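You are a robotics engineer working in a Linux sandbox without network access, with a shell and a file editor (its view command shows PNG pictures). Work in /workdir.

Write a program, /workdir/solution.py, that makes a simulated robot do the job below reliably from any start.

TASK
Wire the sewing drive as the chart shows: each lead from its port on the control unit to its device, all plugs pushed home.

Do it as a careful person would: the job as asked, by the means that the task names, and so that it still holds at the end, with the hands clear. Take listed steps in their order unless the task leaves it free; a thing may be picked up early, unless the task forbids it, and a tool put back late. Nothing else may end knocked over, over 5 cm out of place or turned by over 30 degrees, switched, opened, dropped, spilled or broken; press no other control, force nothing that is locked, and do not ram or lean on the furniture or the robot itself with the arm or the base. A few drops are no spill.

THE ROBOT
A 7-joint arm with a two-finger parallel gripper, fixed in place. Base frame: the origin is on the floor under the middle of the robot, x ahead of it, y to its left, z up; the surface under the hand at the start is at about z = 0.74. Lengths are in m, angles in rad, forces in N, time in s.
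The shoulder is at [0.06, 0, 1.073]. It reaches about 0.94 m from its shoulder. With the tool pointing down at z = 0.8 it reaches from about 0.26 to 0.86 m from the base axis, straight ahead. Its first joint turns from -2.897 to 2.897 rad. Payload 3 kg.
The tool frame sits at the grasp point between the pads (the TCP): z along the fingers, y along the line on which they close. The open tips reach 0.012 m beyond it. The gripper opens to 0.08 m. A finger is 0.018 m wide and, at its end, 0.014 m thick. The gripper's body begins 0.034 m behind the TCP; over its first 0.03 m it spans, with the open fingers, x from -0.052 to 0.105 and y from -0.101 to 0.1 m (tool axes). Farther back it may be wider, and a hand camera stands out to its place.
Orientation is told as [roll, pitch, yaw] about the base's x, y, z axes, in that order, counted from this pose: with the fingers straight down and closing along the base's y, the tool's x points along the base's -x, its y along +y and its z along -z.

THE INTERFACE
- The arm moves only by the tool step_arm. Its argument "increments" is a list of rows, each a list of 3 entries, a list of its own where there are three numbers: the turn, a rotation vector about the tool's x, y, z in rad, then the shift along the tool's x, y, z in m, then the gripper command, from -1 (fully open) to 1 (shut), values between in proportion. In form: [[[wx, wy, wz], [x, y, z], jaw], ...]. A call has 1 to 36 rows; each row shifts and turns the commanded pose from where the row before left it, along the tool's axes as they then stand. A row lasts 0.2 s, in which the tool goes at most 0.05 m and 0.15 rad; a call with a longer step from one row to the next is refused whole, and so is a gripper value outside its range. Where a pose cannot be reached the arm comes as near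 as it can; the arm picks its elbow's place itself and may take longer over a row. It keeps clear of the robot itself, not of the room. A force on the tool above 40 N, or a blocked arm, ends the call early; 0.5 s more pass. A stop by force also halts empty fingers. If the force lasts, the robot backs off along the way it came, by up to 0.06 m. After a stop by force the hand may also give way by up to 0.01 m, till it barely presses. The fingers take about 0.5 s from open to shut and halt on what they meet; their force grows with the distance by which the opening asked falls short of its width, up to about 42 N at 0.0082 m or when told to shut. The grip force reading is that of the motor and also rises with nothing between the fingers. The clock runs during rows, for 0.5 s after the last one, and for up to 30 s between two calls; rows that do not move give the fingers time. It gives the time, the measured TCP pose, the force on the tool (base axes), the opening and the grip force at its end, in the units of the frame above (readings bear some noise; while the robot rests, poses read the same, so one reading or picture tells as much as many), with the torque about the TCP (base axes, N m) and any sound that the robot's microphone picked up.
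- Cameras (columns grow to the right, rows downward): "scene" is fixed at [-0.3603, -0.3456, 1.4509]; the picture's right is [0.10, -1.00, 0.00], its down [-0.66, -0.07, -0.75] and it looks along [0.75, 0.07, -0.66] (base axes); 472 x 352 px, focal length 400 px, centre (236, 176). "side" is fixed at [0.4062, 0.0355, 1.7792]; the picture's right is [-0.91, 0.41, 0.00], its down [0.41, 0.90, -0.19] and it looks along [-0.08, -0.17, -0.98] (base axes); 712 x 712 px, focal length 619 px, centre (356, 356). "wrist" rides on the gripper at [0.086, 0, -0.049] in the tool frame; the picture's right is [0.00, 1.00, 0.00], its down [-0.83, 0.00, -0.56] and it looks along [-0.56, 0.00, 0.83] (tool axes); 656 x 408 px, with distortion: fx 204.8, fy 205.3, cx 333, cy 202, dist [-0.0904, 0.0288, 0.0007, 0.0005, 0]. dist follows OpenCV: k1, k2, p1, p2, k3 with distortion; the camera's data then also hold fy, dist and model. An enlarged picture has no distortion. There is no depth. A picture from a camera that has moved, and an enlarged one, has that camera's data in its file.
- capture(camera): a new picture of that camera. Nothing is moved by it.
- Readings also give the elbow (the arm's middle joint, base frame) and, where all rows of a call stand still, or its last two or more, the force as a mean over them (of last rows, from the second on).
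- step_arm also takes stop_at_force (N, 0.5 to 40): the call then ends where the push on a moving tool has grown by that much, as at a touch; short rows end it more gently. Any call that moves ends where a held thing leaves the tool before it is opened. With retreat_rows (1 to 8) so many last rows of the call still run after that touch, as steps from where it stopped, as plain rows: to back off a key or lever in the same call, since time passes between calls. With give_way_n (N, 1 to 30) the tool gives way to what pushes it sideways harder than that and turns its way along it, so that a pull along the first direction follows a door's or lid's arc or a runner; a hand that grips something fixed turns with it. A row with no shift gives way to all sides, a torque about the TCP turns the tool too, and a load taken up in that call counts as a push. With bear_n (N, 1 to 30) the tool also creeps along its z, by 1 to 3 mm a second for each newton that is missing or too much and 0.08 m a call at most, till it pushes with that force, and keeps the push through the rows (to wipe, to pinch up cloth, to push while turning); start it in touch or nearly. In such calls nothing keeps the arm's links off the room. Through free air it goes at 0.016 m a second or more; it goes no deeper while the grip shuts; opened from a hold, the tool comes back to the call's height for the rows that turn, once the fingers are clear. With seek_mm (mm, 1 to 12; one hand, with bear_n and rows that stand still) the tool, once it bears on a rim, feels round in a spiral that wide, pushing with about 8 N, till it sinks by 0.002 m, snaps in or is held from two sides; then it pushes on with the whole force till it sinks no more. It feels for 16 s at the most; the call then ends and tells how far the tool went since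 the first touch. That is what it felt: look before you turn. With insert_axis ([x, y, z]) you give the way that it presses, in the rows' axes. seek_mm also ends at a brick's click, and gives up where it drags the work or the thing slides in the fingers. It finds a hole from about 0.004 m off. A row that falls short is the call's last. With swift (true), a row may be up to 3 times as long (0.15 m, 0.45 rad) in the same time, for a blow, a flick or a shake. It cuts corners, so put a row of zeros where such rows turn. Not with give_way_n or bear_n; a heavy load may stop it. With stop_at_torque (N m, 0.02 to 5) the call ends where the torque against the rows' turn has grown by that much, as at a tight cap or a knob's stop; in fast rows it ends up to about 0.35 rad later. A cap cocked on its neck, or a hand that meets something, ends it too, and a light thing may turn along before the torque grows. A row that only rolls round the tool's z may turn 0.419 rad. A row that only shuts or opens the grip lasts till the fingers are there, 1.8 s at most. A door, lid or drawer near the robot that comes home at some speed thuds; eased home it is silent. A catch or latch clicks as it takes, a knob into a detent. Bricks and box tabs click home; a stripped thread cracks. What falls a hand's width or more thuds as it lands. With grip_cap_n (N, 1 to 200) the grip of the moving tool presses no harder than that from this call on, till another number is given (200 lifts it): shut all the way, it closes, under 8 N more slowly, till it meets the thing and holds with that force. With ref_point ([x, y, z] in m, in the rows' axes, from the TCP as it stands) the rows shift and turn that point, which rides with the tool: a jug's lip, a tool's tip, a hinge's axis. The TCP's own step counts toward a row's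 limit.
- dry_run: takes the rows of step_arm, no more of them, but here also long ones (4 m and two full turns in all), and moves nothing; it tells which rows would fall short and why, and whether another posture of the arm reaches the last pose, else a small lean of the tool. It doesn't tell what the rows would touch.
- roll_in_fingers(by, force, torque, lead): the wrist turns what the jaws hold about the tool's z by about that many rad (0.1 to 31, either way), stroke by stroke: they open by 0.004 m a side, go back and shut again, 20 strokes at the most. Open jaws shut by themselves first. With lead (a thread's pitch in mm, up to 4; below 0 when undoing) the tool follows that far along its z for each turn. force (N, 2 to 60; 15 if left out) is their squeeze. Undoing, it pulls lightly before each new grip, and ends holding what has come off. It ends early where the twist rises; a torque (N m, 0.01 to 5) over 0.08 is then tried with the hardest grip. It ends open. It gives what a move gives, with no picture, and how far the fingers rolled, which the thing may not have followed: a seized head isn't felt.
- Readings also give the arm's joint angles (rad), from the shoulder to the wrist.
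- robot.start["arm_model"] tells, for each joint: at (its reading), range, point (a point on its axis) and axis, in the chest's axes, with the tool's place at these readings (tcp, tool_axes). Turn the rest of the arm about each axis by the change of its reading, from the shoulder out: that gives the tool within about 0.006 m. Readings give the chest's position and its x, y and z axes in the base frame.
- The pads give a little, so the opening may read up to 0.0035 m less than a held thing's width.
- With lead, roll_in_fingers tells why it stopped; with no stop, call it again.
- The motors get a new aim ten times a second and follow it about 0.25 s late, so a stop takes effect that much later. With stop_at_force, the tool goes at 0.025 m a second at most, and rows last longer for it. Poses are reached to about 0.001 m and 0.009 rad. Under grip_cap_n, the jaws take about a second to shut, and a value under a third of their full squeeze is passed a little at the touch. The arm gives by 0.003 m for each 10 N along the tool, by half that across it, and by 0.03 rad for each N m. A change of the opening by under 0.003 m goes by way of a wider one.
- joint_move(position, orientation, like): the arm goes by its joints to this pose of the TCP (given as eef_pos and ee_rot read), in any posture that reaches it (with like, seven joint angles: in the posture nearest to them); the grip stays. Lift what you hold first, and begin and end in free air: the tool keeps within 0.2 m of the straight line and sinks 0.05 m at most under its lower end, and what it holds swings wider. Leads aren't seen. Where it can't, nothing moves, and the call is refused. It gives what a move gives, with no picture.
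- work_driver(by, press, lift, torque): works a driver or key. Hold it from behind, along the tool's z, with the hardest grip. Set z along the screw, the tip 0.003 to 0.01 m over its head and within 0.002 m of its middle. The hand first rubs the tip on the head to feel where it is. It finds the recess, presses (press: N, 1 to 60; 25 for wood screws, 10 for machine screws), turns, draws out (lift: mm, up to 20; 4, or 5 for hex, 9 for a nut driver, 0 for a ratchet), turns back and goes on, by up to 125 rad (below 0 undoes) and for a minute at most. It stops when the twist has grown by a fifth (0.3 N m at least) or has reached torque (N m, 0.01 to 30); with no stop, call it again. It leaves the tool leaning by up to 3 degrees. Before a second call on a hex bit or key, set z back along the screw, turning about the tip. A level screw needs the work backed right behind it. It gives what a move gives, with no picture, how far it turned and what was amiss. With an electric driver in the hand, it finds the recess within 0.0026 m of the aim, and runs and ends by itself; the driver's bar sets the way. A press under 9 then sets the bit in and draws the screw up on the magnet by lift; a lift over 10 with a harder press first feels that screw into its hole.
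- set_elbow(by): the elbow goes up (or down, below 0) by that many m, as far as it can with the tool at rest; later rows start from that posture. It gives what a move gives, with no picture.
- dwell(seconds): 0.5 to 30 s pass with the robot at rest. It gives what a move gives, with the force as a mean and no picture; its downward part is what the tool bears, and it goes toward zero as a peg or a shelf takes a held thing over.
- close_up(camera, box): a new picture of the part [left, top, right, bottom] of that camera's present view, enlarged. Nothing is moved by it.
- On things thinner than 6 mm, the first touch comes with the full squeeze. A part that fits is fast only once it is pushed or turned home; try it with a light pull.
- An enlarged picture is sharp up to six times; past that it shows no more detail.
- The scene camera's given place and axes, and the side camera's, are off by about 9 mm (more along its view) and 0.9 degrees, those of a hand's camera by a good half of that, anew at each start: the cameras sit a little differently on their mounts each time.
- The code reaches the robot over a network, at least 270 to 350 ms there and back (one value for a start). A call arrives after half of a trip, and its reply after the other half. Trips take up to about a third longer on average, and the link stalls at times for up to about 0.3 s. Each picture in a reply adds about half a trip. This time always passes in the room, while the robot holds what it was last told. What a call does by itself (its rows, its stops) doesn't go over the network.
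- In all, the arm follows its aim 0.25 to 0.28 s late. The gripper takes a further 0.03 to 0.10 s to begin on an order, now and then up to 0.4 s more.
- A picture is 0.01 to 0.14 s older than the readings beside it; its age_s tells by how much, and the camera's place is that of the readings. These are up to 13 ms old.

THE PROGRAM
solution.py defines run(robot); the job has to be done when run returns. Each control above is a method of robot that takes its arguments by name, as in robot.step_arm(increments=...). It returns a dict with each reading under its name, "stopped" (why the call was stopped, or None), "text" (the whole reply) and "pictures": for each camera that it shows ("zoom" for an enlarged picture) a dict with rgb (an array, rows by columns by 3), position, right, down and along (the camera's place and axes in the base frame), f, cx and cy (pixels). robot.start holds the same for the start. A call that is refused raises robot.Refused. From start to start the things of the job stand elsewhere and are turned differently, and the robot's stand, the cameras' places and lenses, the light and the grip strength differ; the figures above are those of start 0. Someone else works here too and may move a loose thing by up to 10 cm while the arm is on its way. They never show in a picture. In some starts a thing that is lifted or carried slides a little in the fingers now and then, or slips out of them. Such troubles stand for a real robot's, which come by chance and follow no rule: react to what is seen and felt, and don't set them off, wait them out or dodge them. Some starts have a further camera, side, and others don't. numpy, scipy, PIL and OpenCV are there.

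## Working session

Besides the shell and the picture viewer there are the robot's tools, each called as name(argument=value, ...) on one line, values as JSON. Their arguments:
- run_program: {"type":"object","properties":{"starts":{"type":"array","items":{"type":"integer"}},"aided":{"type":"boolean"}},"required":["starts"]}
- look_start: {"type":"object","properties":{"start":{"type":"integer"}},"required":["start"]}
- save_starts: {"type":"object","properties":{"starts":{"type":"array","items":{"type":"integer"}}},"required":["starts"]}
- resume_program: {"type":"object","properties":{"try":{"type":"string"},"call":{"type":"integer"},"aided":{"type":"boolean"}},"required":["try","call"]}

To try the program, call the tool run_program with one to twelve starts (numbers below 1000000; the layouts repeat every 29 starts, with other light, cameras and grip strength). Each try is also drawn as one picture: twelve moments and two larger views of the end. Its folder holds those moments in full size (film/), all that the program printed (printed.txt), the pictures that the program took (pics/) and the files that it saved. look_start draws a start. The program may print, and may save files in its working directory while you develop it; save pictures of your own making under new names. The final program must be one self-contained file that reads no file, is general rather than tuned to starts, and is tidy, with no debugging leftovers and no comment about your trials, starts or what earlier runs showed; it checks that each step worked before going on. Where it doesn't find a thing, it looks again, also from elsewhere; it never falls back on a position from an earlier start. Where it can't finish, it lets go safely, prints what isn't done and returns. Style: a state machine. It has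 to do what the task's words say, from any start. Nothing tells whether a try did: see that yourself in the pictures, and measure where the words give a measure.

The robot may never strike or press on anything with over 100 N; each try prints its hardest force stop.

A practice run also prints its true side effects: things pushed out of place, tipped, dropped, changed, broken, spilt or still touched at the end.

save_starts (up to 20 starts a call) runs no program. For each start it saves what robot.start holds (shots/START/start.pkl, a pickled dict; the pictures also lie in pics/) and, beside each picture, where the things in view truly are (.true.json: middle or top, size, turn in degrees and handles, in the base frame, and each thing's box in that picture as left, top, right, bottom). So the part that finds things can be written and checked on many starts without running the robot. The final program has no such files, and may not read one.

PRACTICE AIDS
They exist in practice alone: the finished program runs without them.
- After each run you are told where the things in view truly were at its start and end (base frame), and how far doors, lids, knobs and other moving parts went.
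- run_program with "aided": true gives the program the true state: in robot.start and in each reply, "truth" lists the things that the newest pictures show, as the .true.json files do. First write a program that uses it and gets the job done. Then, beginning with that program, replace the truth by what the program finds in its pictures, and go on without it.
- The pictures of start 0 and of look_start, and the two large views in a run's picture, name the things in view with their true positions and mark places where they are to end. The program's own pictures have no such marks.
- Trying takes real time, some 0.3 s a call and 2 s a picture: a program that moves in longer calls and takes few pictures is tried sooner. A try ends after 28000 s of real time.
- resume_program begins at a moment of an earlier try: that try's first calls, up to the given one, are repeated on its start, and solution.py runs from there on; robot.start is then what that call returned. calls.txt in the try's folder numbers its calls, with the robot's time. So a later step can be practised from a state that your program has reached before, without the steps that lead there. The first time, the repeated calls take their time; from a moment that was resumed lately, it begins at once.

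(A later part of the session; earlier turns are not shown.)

View /workdir/v/a.jpg

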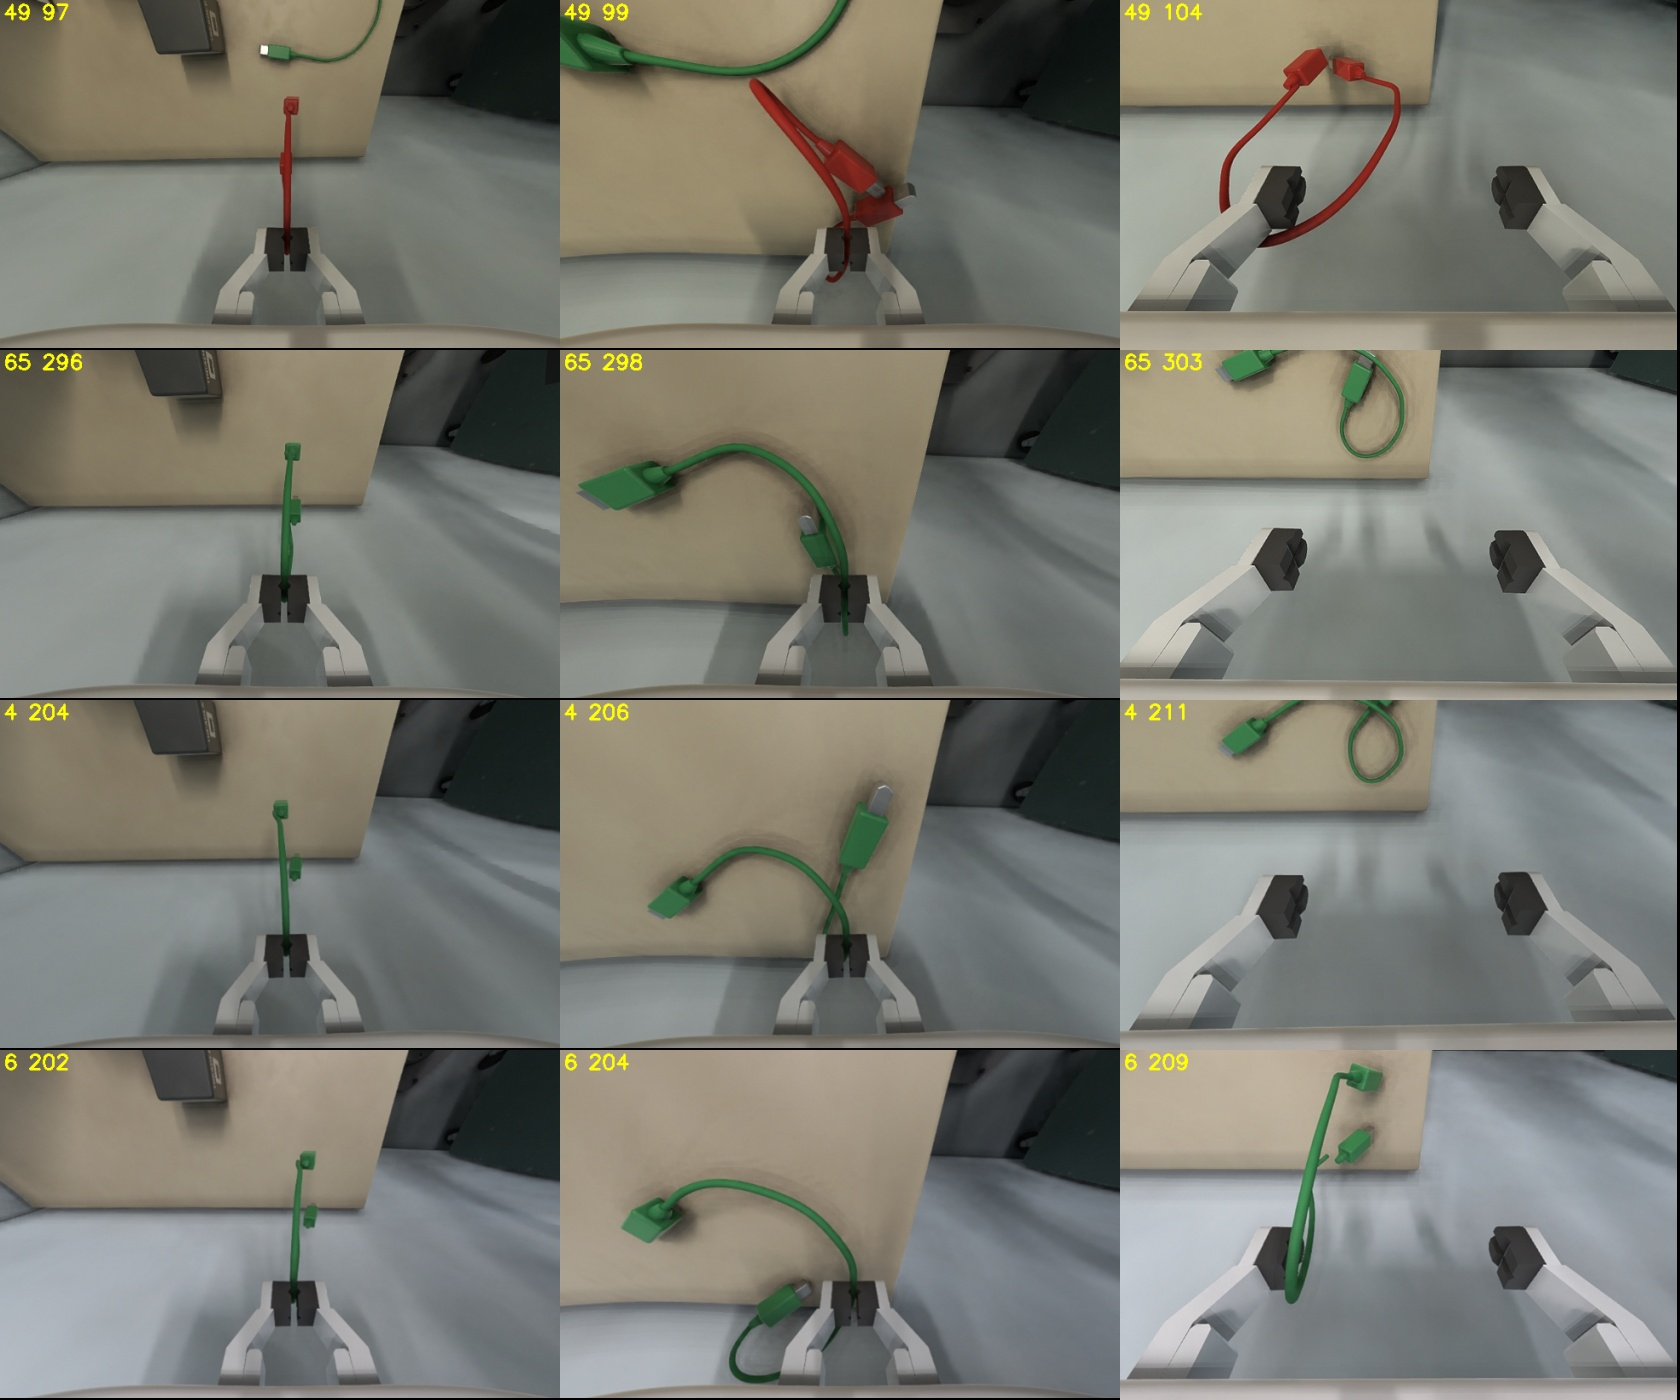

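save_starts(starts=[63,100,101,102,103,104,105,106,107,108,109,110,111,112,113,114,115,116,117,118])

```text
shots/63: start.pkl, pics/000_scene.true.json, pics/000_wrist.true.json, pics/000_side.true.json
shots/100: start.pkl, pics/000_scene.true.json, pics/000_wrist.true.json, pics/000_side.true.json
shots/101: start.pkl, pics/000_scene.true.json, pics/000_wrist.true.json, pics/000_side.true.json
shots/102: start.pkl, pics/000_scene.true.json, pics/000_wrist.true.json, pics/000_side.true.json
shots/103: start.pkl, pics/000_scene.true.json, pics/000_wrist.true.json, pics/000_side.true.json
shots/104: start.pkl, pics/000_scene.true.json, pics/000_wrist.true.json, pics/000_side.true.json
shots/105: start.pkl, pics/000_scene.true.json, pics/000_wrist.true.json, pics/000_side.true.json
shots/106: start.pkl, pics/000_scene.true.json, pics/000_wrist.true.json, pics/000_side.true.json
shots/107: start.pkl, pics/000_scene.true.json, pics/000_wrist.true.json, pics/000_side.true.json
shots/108: start.pkl, pics/000_scene.true.json, pics/000_wrist.true.json, pics/000_side.true.json
shots/109: start.pkl, pics/000_scene.true.json, pics/000_wrist.true.json, pics/000_side.true.json
shots/110: start.pkl, pics/000_scene.true.json, pics/000_wrist.true.json, pics/000_side.true.json
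shots/111: start.pkl, pics/000_scene.true.json, pics/000_wrist.true.json, pics/000_side.true.json
shots/112: start.pkl, pics/000_scene.true.json, pics/000_wrist.true.json, pics/000_side.true.json
shots/113: start.pkl, pics/000_scene.true.json, pics/000_wrist.true.json, pics/000_side.true.json
shots/114: start.pkl, pics/000_scene.true.json, pics/000_wrist.true.json, pics/000_side.true.json
shots/115: start.pkl, pics/000_scene.true.json, pics/000_wrist.true.json, pics/000_side.true.json
shots/116: start.pkl, pics/000_scene.true.json, pics/000_wrist.true.json, pics/000_side.true.json
shots/117: start.pkl, pics/000_scene.true.json, pics/000_wrist.true.json, pics/000_side.true.json
shots/118: start.pkl, pics/000_scene.true.json, pics/000_wrist.true.json, pics/000_side.true.json
```

```bash
cd /workdir; ls; wc -l src/*; cat mk.sh; cat src/a_geometry.py src/b_arm.py
```

```text
__pycache__
base.py
body.py
dev.py
ed.py
lg.sh
lib.py
log.txt
m2.py
m3.py
m4.py
mk.sh
mkres.py
mont.py
pics
pics.pkl
runs
sheet.py
shots
solution.py
src
start0
t1.py
t2.py
t3.py
t4.py
t5.py
t6.py
t7.py
t8.py
v
   143 src/a_geometry.py
   184 src/b_arm.py
   138 src/c_sockets.py
   138 src/d_plugs.py
   193 src/e_leads.py
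   165 src/f_plans.py
   506 src/g_job.py
    54 src/z_dev1.py
   125 src/z_dev2.py
   179 src/z_dev3.py
    11 src/z_dev4.py
    40 src/z_dev5.py
    15 src/z_dev6.py
    20 src/z_fault.py
   101 src/z_prims.py
     7 src/z_res.py
    29 src/z_spy.py
    21 src/z_x1.py
    50 src/z_x2.py
  2119 total
cat src/[a-y]_*.py > lib.py
if [ -n "$1" ]; then (cat lib.py src/z_spy.py; for f in "$@"; do cat src/$f; done) > solution.py; else cp lib.py solution.py; fi
import collections
import enum
import heapq
import itertools

import cv2
import numpy as np
from scipy import ndimage, sparse
from scipy.optimize import least_squares
from scipy.sparse.csgraph import dijkstra
from scipy.spatial import cKDTree
from scipy.spatial.transform import Rotation, Slerp

# ---------------------------------------------------------------- the job

# The wiring chart: colour of the lead -> (port on the control unit, device).
CHART = {"green": ("A", "treadle"), "yellow": ("B", "lamp"),
         "red": ("C", "motor"), "blue": ("D", "lift")}
PORTS = ("A", "B", "C", "D")
ROW = ("treadle", "motor") + PORTS + ("lamp", "lift")   # sockets from left to right

# Sizes of the parts (m).
NOMINAL_TABLE_Z = 0.74
SOCKET_HEIGHT = 0.036
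PORT_PITCH = 0.044
PLATE_HALF = np.array([0.012, 0.010])
PLUG_HALF = np.array([0.016, 0.0085, 0.008])            # the plug's body: length, width, height
PLUG_ROUNDING = 0.002
CONE_LENGTH = 0.010
TIP_LENGTH = {"green": 0.013, "red": 0.013, "yellow": 0.010, "blue": 0.010}
CABLE_LENGTH = 0.30
CABLE_RADIUS = 0.002

# How far a plug may be from where it is expected: along, across, up (m), then roll, pitch, yaw (rad).
LYING = np.array([0.01, 0.01, 0.0005, 0.02, 0.02, 0.3])
HELD = np.array([0.006, 0.001, 0.0012, 0.01, 0.06, 0.01])
SEATED = np.array([0.005, 0.001, 0.001, 0.05, 0.05, 0.05])

# The leads' colours as (log red/green, log blue/green), relative to the bench top.
CHROMA = {"green": (-0.66, -0.31), "yellow": (0.13, -1.02), "red": (0.86, 0.03), "blue": (-0.52, 0.72)}
COLOURS = tuple(CHROMA)
# The share of that colour which a pixel has to show: in ordinary light, and where glare washes it out.
PALEST = {"green": (0.38, 0.27), "yellow": (0.38, 0.15), "red": (0.38, 0.28), "blue": (0.38, 0.38)}

# The wrist camera's nominal place and axes (right, down, along) in the tool frame.
MOUNT_P = np.array([0.0859, 0.0, -0.0488])
MOUNT_R = np.array([[0.0, -0.8269, -0.5624], [1.0, 0.0, 0.0], [0.0, -0.5624, 0.8269]])

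UP = np.array([0.0, 0.0, 1.0])
POINTING_DOWN = np.diag([-1.0, 1.0, -1.0])


class Trouble(Exception):
    """A step did not work."""


# ---------------------------------------------------------------- geometry

def turn(vector):
    return Rotation.from_rotvec(vector).as_matrix()


def turn_vector(matrix):
    return Rotation.from_matrix(matrix).as_rotvec()


def attitude(yaw, pitch=0.0, roll=0.0):
    """Axes (ahead, left, up) of a thing heading along yaw, its nose raised by pitch."""
    return Rotation.from_euler("ZYX", [yaw, -pitch, roll]).as_matrix()


def tool_axes(yaw, pitch=0.0, roll=0.0):
    """Tool axes with the camera behind, the fingers leaning ahead by pitch."""
    return attitude(yaw, 0.0, roll) @ attitude(0.0, pitch) @ POINTING_DOWN


def heading(yaw):
    return np.array([np.cos(yaw), np.sin(yaw), 0.0])


def bearing(vector):
    return float(np.arctan2(vector[1], vector[0]))


def wrap(angle):
    return (angle + np.pi) % (2 * np.pi) - np.pi


def norm(vector, axis=-1):
    return np.linalg.norm(vector, axis=axis)


class View:
    """A picture without distortion, with the camera's pose corrected by the calibration."""

    def __init__(self, picture, correction=np.zeros(6)):
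        self.rgb = np.asarray(picture["rgb"])
        self.f = float(picture["f"])
        self.centre = np.array([picture["cx"], picture["cy"]]) - 0.5
        self.given_p = np.array(picture["position"], float)
        given = np.array([picture["right"], picture["down"], picture["along"]], float).T
        self.given_axes = Rotation.from_matrix(given).as_matrix()
        self.correct(correction)

    def correct(self, correction):
        self.p = self.given_p + self.given_axes @ correction[:3]
        self.axes = self.given_axes @ turn(correction[3:6])

    def tool_pose(self):
        axes = self.given_axes @ MOUNT_R.T
        return self.given_p - axes @ MOUNT_P, axes

    def project(self, points):
        local = (points - self.p) @ self.axes
        return local[..., :2] / np.maximum(local[..., 2:], 1e-4) * self.f + self.centre

    def rays(self, pixels):
        flat = (np.asarray(pixels, float) - self.centre) / self.f
        return flat @ self.axes[:, :2].T + self.axes[:, 2]

    def on_level(self, pixels, z):
        rays = self.rays(pixels)
        return self.p + rays * ((z - self.p[2]) / np.minimum(rays[..., 2:], -1e-3))

    def shows(self, pixels, margin=0):
        size = np.array(self.rgb.shape[1::-1])
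        return np.all((pixels >= margin) & (pixels <= size - 1 - margin), axis=-1)


def sample(image, pixels):
    """Bilinear samples of an image at a two-dimensional array of pixels."""
    pixels = pixels.astype(np.float32)
    return cv2.remap(image, pixels[..., 0], pixels[..., 1], cv2.INTER_LINEAR,
                     borderMode=cv2.BORDER_REPLICATE)


def peak(profile):
    """Place of a profile's maximum, finer than its samples."""
    k = int(np.clip(np.argmax(profile), 1, len(profile) - 2))
    before, top, after = profile[k - 1:k + 2]
    curve = before - 2 * top + after
    return k + (np.clip(0.5 * (before - after) / curve, -1, 1) if curve < 0 else 0.0)


# ---------------------------------------------------------------- the arm

SHOULDER = np.array([0.06, 0.0, 1.073])
WRIST = np.array([0.088, 0.21])             # the wrist lies this far behind and above the TCP
TIGHTEST_FOLD, EASY_FOLD = 0.222, 0.265     # from the shoulder to the wrist
TWIST_MIDDLE, TWIST_RANGE = 0.8, 2.6        # the last joint's turn


def twist_of(p, axes):
    """The tool's heading counted from the arm's own."""
    return wrap(bearing(-axes[:, 0]) - bearing(p - SHOULDER) - TWIST_MIDDLE) + TWIST_MIDDLE


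def lean_and_fold(p):
    """Near the robot the wrist leans outward to unfold the arm; at the bench top it stays upright."""
    leans = np.linspace(0, np.clip(40 * (p[2] - NOMINAL_TABLE_Z - 0.0175), 0.0, 0.3), 16)
    cos, sin = np.cos(leans), np.sin(leans)
    folds = np.hypot(norm((p - SHOULDER)[:2]) + WRIST @ [-cos, sin], p[2] - SHOULDER[2] + WRIST @ [sin, cos])
    best = np.argmax(np.minimum(folds, EASY_FOLD))
    return leans[best], folds[best]


def in_reach(p, axes):
    return lean_and_fold(p)[1] > TIGHTEST_FOLD and abs(twist_of(p, axes) - TWIST_MIDDLE) < TWIST_RANGE


def eased(p, axes):
    """The pose with the lean that the arm needs there."""
    return p, turn(lean_and_fold(p)[0] * heading(bearing(p - SHOULDER) + np.pi / 2)) @ axes


def turned_towards(p, axes, yaw):
    """A pose at p, turned from these axes towards yaw the short way, as far as the last joint allows."""
    twist = twist_of(p, axes) + wrap(yaw - bearing(-axes[:, 0])) - TWIST_MIDDLE
    limit = TWIST_RANGE - 0.1
    return eased(p, tool_axes(bearing(p - SHOULDER) + TWIST_MIDDLE + np.clip(twist, -limit, limit)))


def between(start, end, share):
    """A pose on the way from one to another, turned the way round that the last joint allows."""
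    p = start[0] + share * (end[0] - start[0])
    twist = twist_of(*start) + share * (twist_of(*end) - twist_of(*start))
    return eased(p, tool_axes(bearing(p - SHOULDER) + twist))


class Arm:
    """Cartesian moves, the gripper and the wrist camera."""

    def __init__(self, robot):
        self.robot = robot
        self.jaw = -1.0
        self.correction = np.zeros(6)
        self.lens = robot.start["pictures"]["wrist"]
        self._read(robot.start)

    def _read(self, reply):
        self.p = np.array(reply["eef_pos"], float)
        self.axes = Rotation.from_euler("xyz", reply["ee_rot"]).as_matrix() @ POINTING_DOWN
        self.joints = np.array(reply["joint angles"], float)
        self.force = np.array(reply["force"], float)
        self.width = float(reply["width"])
        text = reply.get("text", "")
        self.halted = bool(reply.get("stopped")) or "stopped in row" in text or "out of reach" in text

    def _rows(self, poses, step, turn_step):
        """Rows for step_arm that slow down at the end."""
        rows, p, axes = [], self.p, self.axes
        for next_p, next_axes in poses:
            spin = turn_vector(axes.T @ next_axes)
            count = max(1, int(np.ceil(max(norm(next_p - p) / step, norm(spin) / turn_step))))
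            for _ in range(count):
                rows.append([(spin / count).tolist(), (axes.T @ (next_p - p) / count).tolist(), self.jaw])
                axes = axes @ turn(spin / count)
            p = next_p
        spin, shift, _ = rows.pop()
        shares = (0.55, 0.3, 0.15) if norm(shift) > 0.003 else (1.0,)
        return rows + [[np.multiply(spin, share).tolist(), np.multiply(shift, share).tolist(), self.jaw]
                       for share in shares]

    def attempt(self, poses, step=0.04, turn_step=0.12, **options):
        """Go through (position, axes) poses on straight lines. True if the last one was reached."""
        rows = self._rows(poses, step, turn_step)
        for first in range(0, len(rows), 36):
            self._read(self.robot.step_arm(increments=rows[first:first + 36], **options))
            if self.halted:
                return False
        p, axes = poses[-1]
        return norm(self.p - p) < 0.008 and norm(turn_vector(self.axes.T @ axes)) < 0.05

    def follow(self, poses, **options):
        if not self.attempt(poses, **options):
            raise Trouble("a move was cut short")

    def go(self, p, axes=None, **options):
        self.follow([(p, self.axes if axes is None else axes)], **options)

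    def lower(self, p, axes, tolerance):
        """Come down to a pose in ever shorter moves, since each may miss its aim a little."""
        for _ in range(6):
            above = self.p[2] - p[2]
            if above < tolerance or not self.attempt([(p + (above > 0.002) * above / 4 * UP, axes)],
                                                     step=0.002, stop_at_force=3):
                break
        if self.p[2] - p[2] > 0.0025:
            raise Trouble("something lies under the fingers")

    def rise(self, height):
        return self.attempt([eased(self.p + height * UP, tool_axes(bearing(-self.axes[:, 0])))], step=0.025)

    def glide(self, poses, step=0.03):
        """Follow the poses with speed changes spread over a second, so that a hanging lead barely swings."""
        places = np.array([self.p] + [p for p, _ in poses])
        turns = Rotation.from_matrix([self.axes] + [axes for _, axes in poses])
        lengths = np.maximum(norm(np.diff(places, axis=0)) / step, (turns[:-1].inv() * turns[1:]).magnitude() / 0.12)
        marks = np.r_[0.0, np.cumsum(lengths + 1e-6)]
        times = np.pad(np.linspace(0, marks[-1], int(marks[-1]) + 2), (3, 4), mode="edge")
        places = np.column_stack([np.interp(times, marks, values) for values in places.T])
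        turns = Slerp(marks, turns)(times)
        self.follow([(places[k:k + 5].mean(0), turns[k:k + 5].mean().as_matrix()) for k in range(len(times) - 4)],
                    step=0.049, turn_step=0.149)

    def travel(self, p, axes):
        """Glide through free air in legs, since the elbow drifts sideways and has to be brought back up."""
        start = self.p, self.axes
        legs = 1 + int(abs(wrap(bearing(p - SHOULDER) - bearing(self.p - SHOULDER))) / 0.8)
        for leg in range(legs):
            self.raise_elbow()
            self.glide([between(start, (p, axes), (leg + share) / legs) for share in (0.5, 1.0)])
        self.raise_elbow()

    def raise_elbow(self):
        if abs(self.joints[2]) > 0.35:
            self.take_posture(self.p, self.axes)

    def feel(self, direction):
        """Bear on along a direction and feel round for a hole."""
        self._read(self.robot.step_arm(increments=[[[0, 0, 0], [0, 0, 0], self.jaw]] * 10, bear_n=12, seek_mm=3,
                                       insert_axis=(direction @ self.axes).tolist()))

    def take_posture(self, p, axes):
        """Joint move, in free air, to the posture with the elbow up."""
        angles = Rotation.from_matrix(axes @ POINTING_DOWN).as_euler("xyz")
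        like = [bearing(p - SHOULDER), -0.3, 0.0, 2.5, 0.0, 0.95, -twist_of(p, axes)]
        self._read(self.robot.joint_move(position=p.tolist(), orientation=angles.tolist(), like=like))
        if self.halted or norm(self.p - p) > 0.01:
            raise Trouble("a move was cut short")

    def plan_opening(self, width):
        """The fingers go to this opening during the next move."""
        self.jaw = float(np.clip(1.0 - width / 0.04, -1.0, 1.0))

    def set_opening(self, width, **options):
        self.plan_opening(width)
        self._read(self.robot.step_arm(increments=[[[0, 0, 0], [0, 0, 0], self.jaw]] * 2, **options))

    def release(self, height):
        """Open a little, and once the fingers are above what they held, fully while rising on."""
        self.set_opening(max(0.024, self.width))
        self.rise(0.03)
        self.plan_opening(0.08)
        self.rise(height - 0.03)

    def aim_camera(self, place, axes):
        self.go(place - axes @ MOUNT_P, axes)

    def look(self, points):
        """An enlarged wrist picture that frames these points."""
        camera_axes = self.axes @ MOUNT_R
        camera_p = self.p + self.axes @ MOUNT_P + camera_axes @ self.correction[:3]
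        local = (np.reshape(points, (-1, 3)) - camera_p) @ camera_axes @ turn(self.correction[3:])
        flat = local[:, :2] / np.maximum(local[:, 2:], 0.01)
        r2 = np.minimum(np.sum(flat ** 2, axis=1, keepdims=True), 4.0)
        k1, k2 = self.lens["dist"][:2]
        pixels = flat * (1 + k1 * r2 + k2 * r2 ** 2) * self.lens["f"] + [self.lens["cx"], self.lens["cy"]]
        size = np.array(self.lens["rgb"].shape[1::-1], float)
        pixels = np.clip(pixels, 0, size)
        half = size / 2 * np.clip(np.max(np.ptp(pixels, axis=0) / size), 1 / 6, 1.0)
        middle = np.clip((pixels.min(0) + pixels.max(0)) / 2, half, size - half)
        box = np.r_[middle - half, middle + half].round().astype(int).tolist()
        view = View(self.robot.close_up(camera="wrist", box=box)["pictures"]["zoom"], self.correction)
        self.p, self.axes = view.tool_pose()
        return view
```

```bash
cd /workdir; cat src/f_plans.py
```

```text
# ---------------------------------------------------------------- choosing grips and places

# Room that the hand keeps out of, on the bench: front, right end, left end, top.
KEEP_OUT = np.array([[0.0, -0.31, 0.31, 0.072],     # the control unit and the devices
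                     [0.03, 0.13, 0.22, 0.095],     # the motor
                     [0.036, -0.23, -0.15, 0.145],  # the lamp's neck
                     [-0.16, -1.0, -0.36, 0.03],    # the work beside the drive
                     [0.0, -1.0, -0.36, 0.062],
                     [-1.0, 0.49, 1.0, 1.0]])       # beyond the bench's left end
BENCH_FRONT = -0.25

# Points on the fingers, the gripper's body and the camera, in the tool frame.
HAND = np.array([(x, y, z) for xs, half, z in (((-0.009, 0.009), 0.03, 0.012), ((-0.02, 0.02), 0.1, -0.034),
                                               ((-0.032, 0.032), 0.104, -0.06), ((-0.054,), 0.02, -0.059),
                                               ((0.096, 0.118), 0.015, -0.042))
                 for x in xs for y in np.linspace(-half, half, 9)])

PINCH_HEIGHT = 0.0134
GRIP_HEIGHT = 0.017
GRIP_PITCH = 0.1

# Leads are laid side by side, their bends on one line, in the order of their devices.
BEND_LINE = -0.215
LAID_HALF_WIDTH = 0.06
BEND_RADIUS = 0.055
SLOTS = dict(zip(sorted(CHART, key=lambda colour: ROW.index(CHART[colour][1])), (0.255, 0.08, -0.105, -0.25)))
SPOTS = tuple(SLOTS.values()) + (0.4, 0.33, 0.17, 0.0, -0.05, -0.18)

Handle = collections.namedtuple("Handle", "place yaw offset")
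Grip = collections.namedtuple("Grip", "p axes opening")
Crowd = collections.namedtuple("Crowd", "cables plugs")


def hand_is_clear(bench, p, axes, margin=0.003):
    ahead, left, up = bench.local(p + HAND @ axes.T).T[..., None]
    front, right_end, left_end, top = (KEEP_OUT + margin * np.array([-1, -1, 1, 1])).T
    return not np.any((ahead > front) & (left > right_end) & (left < left_end) & (up < top))


def crowding(places, middle, yaw, half_size):
    """How many of the places lie in a rectangle."""
    return int(np.all(np.abs((places - middle) @ attitude(yaw)[:2, :2]) < half_size, axis=1).sum())


def overhang(handle):
    """How far a handle lies beyond the bench's front edge, and whether the open fingers do so too."""
    beyond = max(0.0, BENCH_FRONT - handle.place[0])
    return beyond, beyond > 0.004 + np.abs(heading(handle.yaw)[:2]) @ [0.009, 0.023]


def choose_handle(bench, lead, crowd, missed, wanted):
    """Where to pinch a lead's cable: near the wanted offset, in reach, with room for the fingers. May be None."""
    choices, others = [], np.vstack(crowd)
    for k, sense in itertools.product(range(4, len(lead.line) - 4), (1,) if lead.anchor else (1, -1)):
        place, off_wanted = lead.line[k], abs(lead.offsets[k] - wanted)
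        handle = Handle(place, bearing(sense * (lead.line[k + 4] - lead.line[k - 4])), sense * lead.offsets[k])
        pose = bench.world(*place, PINCH_HEIGHT), tool_axes(bench.yaw + handle.yaw)
        if (off_wanted < (0.12 if lead.whole or lead.anchor else 0.06) and np.all(norm(lead.ends - place) > 0.04)
                and in_reach(*pose) and hand_is_clear(bench, *pose)):
            beyond, fingers_free = overhang(handle)
            cost = (off_wanted + 0.04 * (sense < 0) + beyond + 0.05 * (beyond > 0.012 and not fingers_free)
                    + 0.02 * np.sqrt(crowding(others, place, handle.yaw, [0.012, 0.025]))
                    + 0.1 * (crowding(others, place, handle.yaw, [0.02, 0.011]) > 0)
                    + 0.08 * sum(norm(place - other) < 0.025 for other in missed))
            choices.append((cost, handle))
    return min(choices, key=lambda choice: choice[0])[1] if choices else None


def choose_grip(bench, plug, crowd):
    """How to take a lying plug with the hand clear of all else, or None. The jaws straighten a skewed plug."""
    for skew in (0.0, 0.15, -0.15, 0.3, -0.3, 0.45, -0.45, 0.6, -0.6):
        p = plug.world([-0.002 - 0.005 * abs(skew), 0, 0]) * [1, 1, 0] + (bench.z + GRIP_HEIGHT) * UP
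        grip = Grip(p, tool_axes(plug.yaw + skew, GRIP_PITCH), 0.026 + 0.027 * abs(skew))
        middle, yaw = bench.local(p)[:2], plug.yaw + skew - bench.yaw
        if (crowding(crowd.cables, middle, yaw, [0.01, grip.opening / 2 + 0.003]) < 5
                and not crowding(crowd.plugs, middle, yaw, [0.012, grip.opening / 2 + 0.017])
                and in_reach(p, grip.axes) and hand_is_clear(bench, p, grip.axes)):
            return grip
    return None


def lifting_path(bench, lead, handle):
    """Tool poses that raise a pinched lead till it hangs over its plugs, without dragging them."""
    towards = np.minimum(lead.ends.mean(0), [-0.04, max(SPOTS)]) - handle.place
    stretch = 1 + abs(handle.offset) / 0.22
    return [eased(bench.world(*(handle.place + share * towards), height * stretch), tool_axes(bench.yaw + handle.yaw))
            for share, height in ((0.1, 0.07), (0.3, 0.14), (0.6, 0.19), (0.8, 0.26))]


def laying_path(bench, spot, offset):
    """Tool poses that set a hanging lead's plugs down and draw the cable back, so that they lie flat."""
    arc = np.clip(offset / BEND_RADIUS, -np.pi / 2, np.pi / 2)
    rest = np.array([BEND_LINE + BEND_RADIUS * (1 - np.cos(arc) - abs(arc)) + abs(offset),
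                     spot + BEND_RADIUS * np.sin(arc)])
    twist = -np.clip(9.3 * offset, -0.9, 0.9)
    poses = []
    for ahead, height, hang in ((0.125, 0.26, 1), (0.119, 0.19, 1), (0.068, 0.15, 0.6), (0.026, 0.08, 0.2),
                                (0.01, 0.05, 0.1), (0.0, 0.025, 0)):
        place = rest + attitude(twist)[:2, :2] @ [ahead + 0.3 * hang * abs(offset), -0.7 * hang * offset]
        poses.append(eased(bench.world(place[0], min(place[1], max(SPOTS)), height + hang * abs(offset)),
                           tool_axes(bench.yaw + np.pi / 2 + twist)))
    return [pose for pose in poses if in_reach(*pose)]


def spreading_path(bench, anchor, handle, swing):
    """Tool poses that lay a half connected lead straight back from its socket, then round by the angle swing."""
    step = 0.002
    yaws = np.pi + swing * np.clip((np.arange(0, CABLE_LENGTH / 2 + handle.offset, step) - 0.13) / 0.12, 0, 1)
    rear = bench.local(anchor.world([-PLUG_HALF[0], 0, 0]))
    place = rear[:2] + 0.95 * step * np.array([np.cos(yaws).sum(), np.sin(yaws).sum()])
    poses = [turned_towards(bench.world(*place, height), tool_axes(bench.yaw + handle.yaw), bench.yaw + yaws[-1])
             for height in (0.07, 0.045, 0.025)]
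    return [pose for pose in poses if in_reach(*pose)]


def dragging_path(bench, grip, side, yaw):
    """Tool poses that draw a lead straight along the bench by one plug, turning to yaw; or None."""
    ahead, left, _ = bench.local(grip.p)
    goal = np.clip(left + side * (CABLE_LENGTH + 0.06), min(SPOTS), max(SPOTS))
    poses = [eased(bench.world(ahead, left, 0.1), tool_axes(bearing(-grip.axes[:, 0])))]
    for across, height in ((left + 0.3 * (goal - left), 0.1), (goal, 0.06), (goal, 0.025)):
        poses.append(turned_towards(bench.world(-0.17, across, height), poses[-1][1], yaw))
    return poses if all(in_reach(*pose) and hand_is_clear(bench, *pose) for pose in poses) else None


def plan_carries(leads, ready, movable, taken, care):
    """The cheapest series of (lead, spot) that leaves each lead ready in its slot.

    A carry costs more, by the weight care, if the lead lies under another or is laid over one or
    over a taken span."""
    spans = [(lead.places[:, 1].min(), lead.places[:, 1].max()) for lead in leads]
    unmoved = np.inf

    def left_to_do(layout):
        return sum(spot != SLOTS[lead.colour] and not (spot == unmoved and lead in ready)
                   for lead, spot in zip(leads, layout))

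    def span(k, spot):
        return spans[k] if spot == unmoved else (spot - LAID_HALF_WIDTH, spot + LAID_HALF_WIDTH)

    def overlap(first, second):
        return min(first[1], second[1]) - max(first[0], second[0])

    def price(layout, k, goal):
        others = {leads[j]: span(j, spot) for j, spot in enumerate(layout) if j != k}
        covers = sum(layout[k] == unmoved and leads[k].lies_under(lead) and overlap(spans[k], other) > -0.015
                     for lead, other in others.items())
        overlaps = sum(max(0.0, overlap(span(k, goal), other)) for other in [*others.values(), *taken])
        return 1 + care * (4 * covers + 60 * overlaps)

    queue, seen = [(0, 0.0, (unmoved,) * len(leads), ())], set()
    while queue:
        _, cost, layout, carries = heapq.heappop(queue)
        if not left_to_do(layout):
            return [(leads[k], spot) for k, spot in carries]
        if layout not in seen:
            seen.add(layout)
            for k, goal in itertools.product(range(len(leads)), SPOTS):
                after = layout[:k] + (goal,) + layout[k + 1:]
                if leads[k] in movable and after not in seen:
                    total = cost + price(layout, k, goal)
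                    heapq.heappush(queue, (total + left_to_do(after), total, after, carries + ((k, goal),)))
    return []
```

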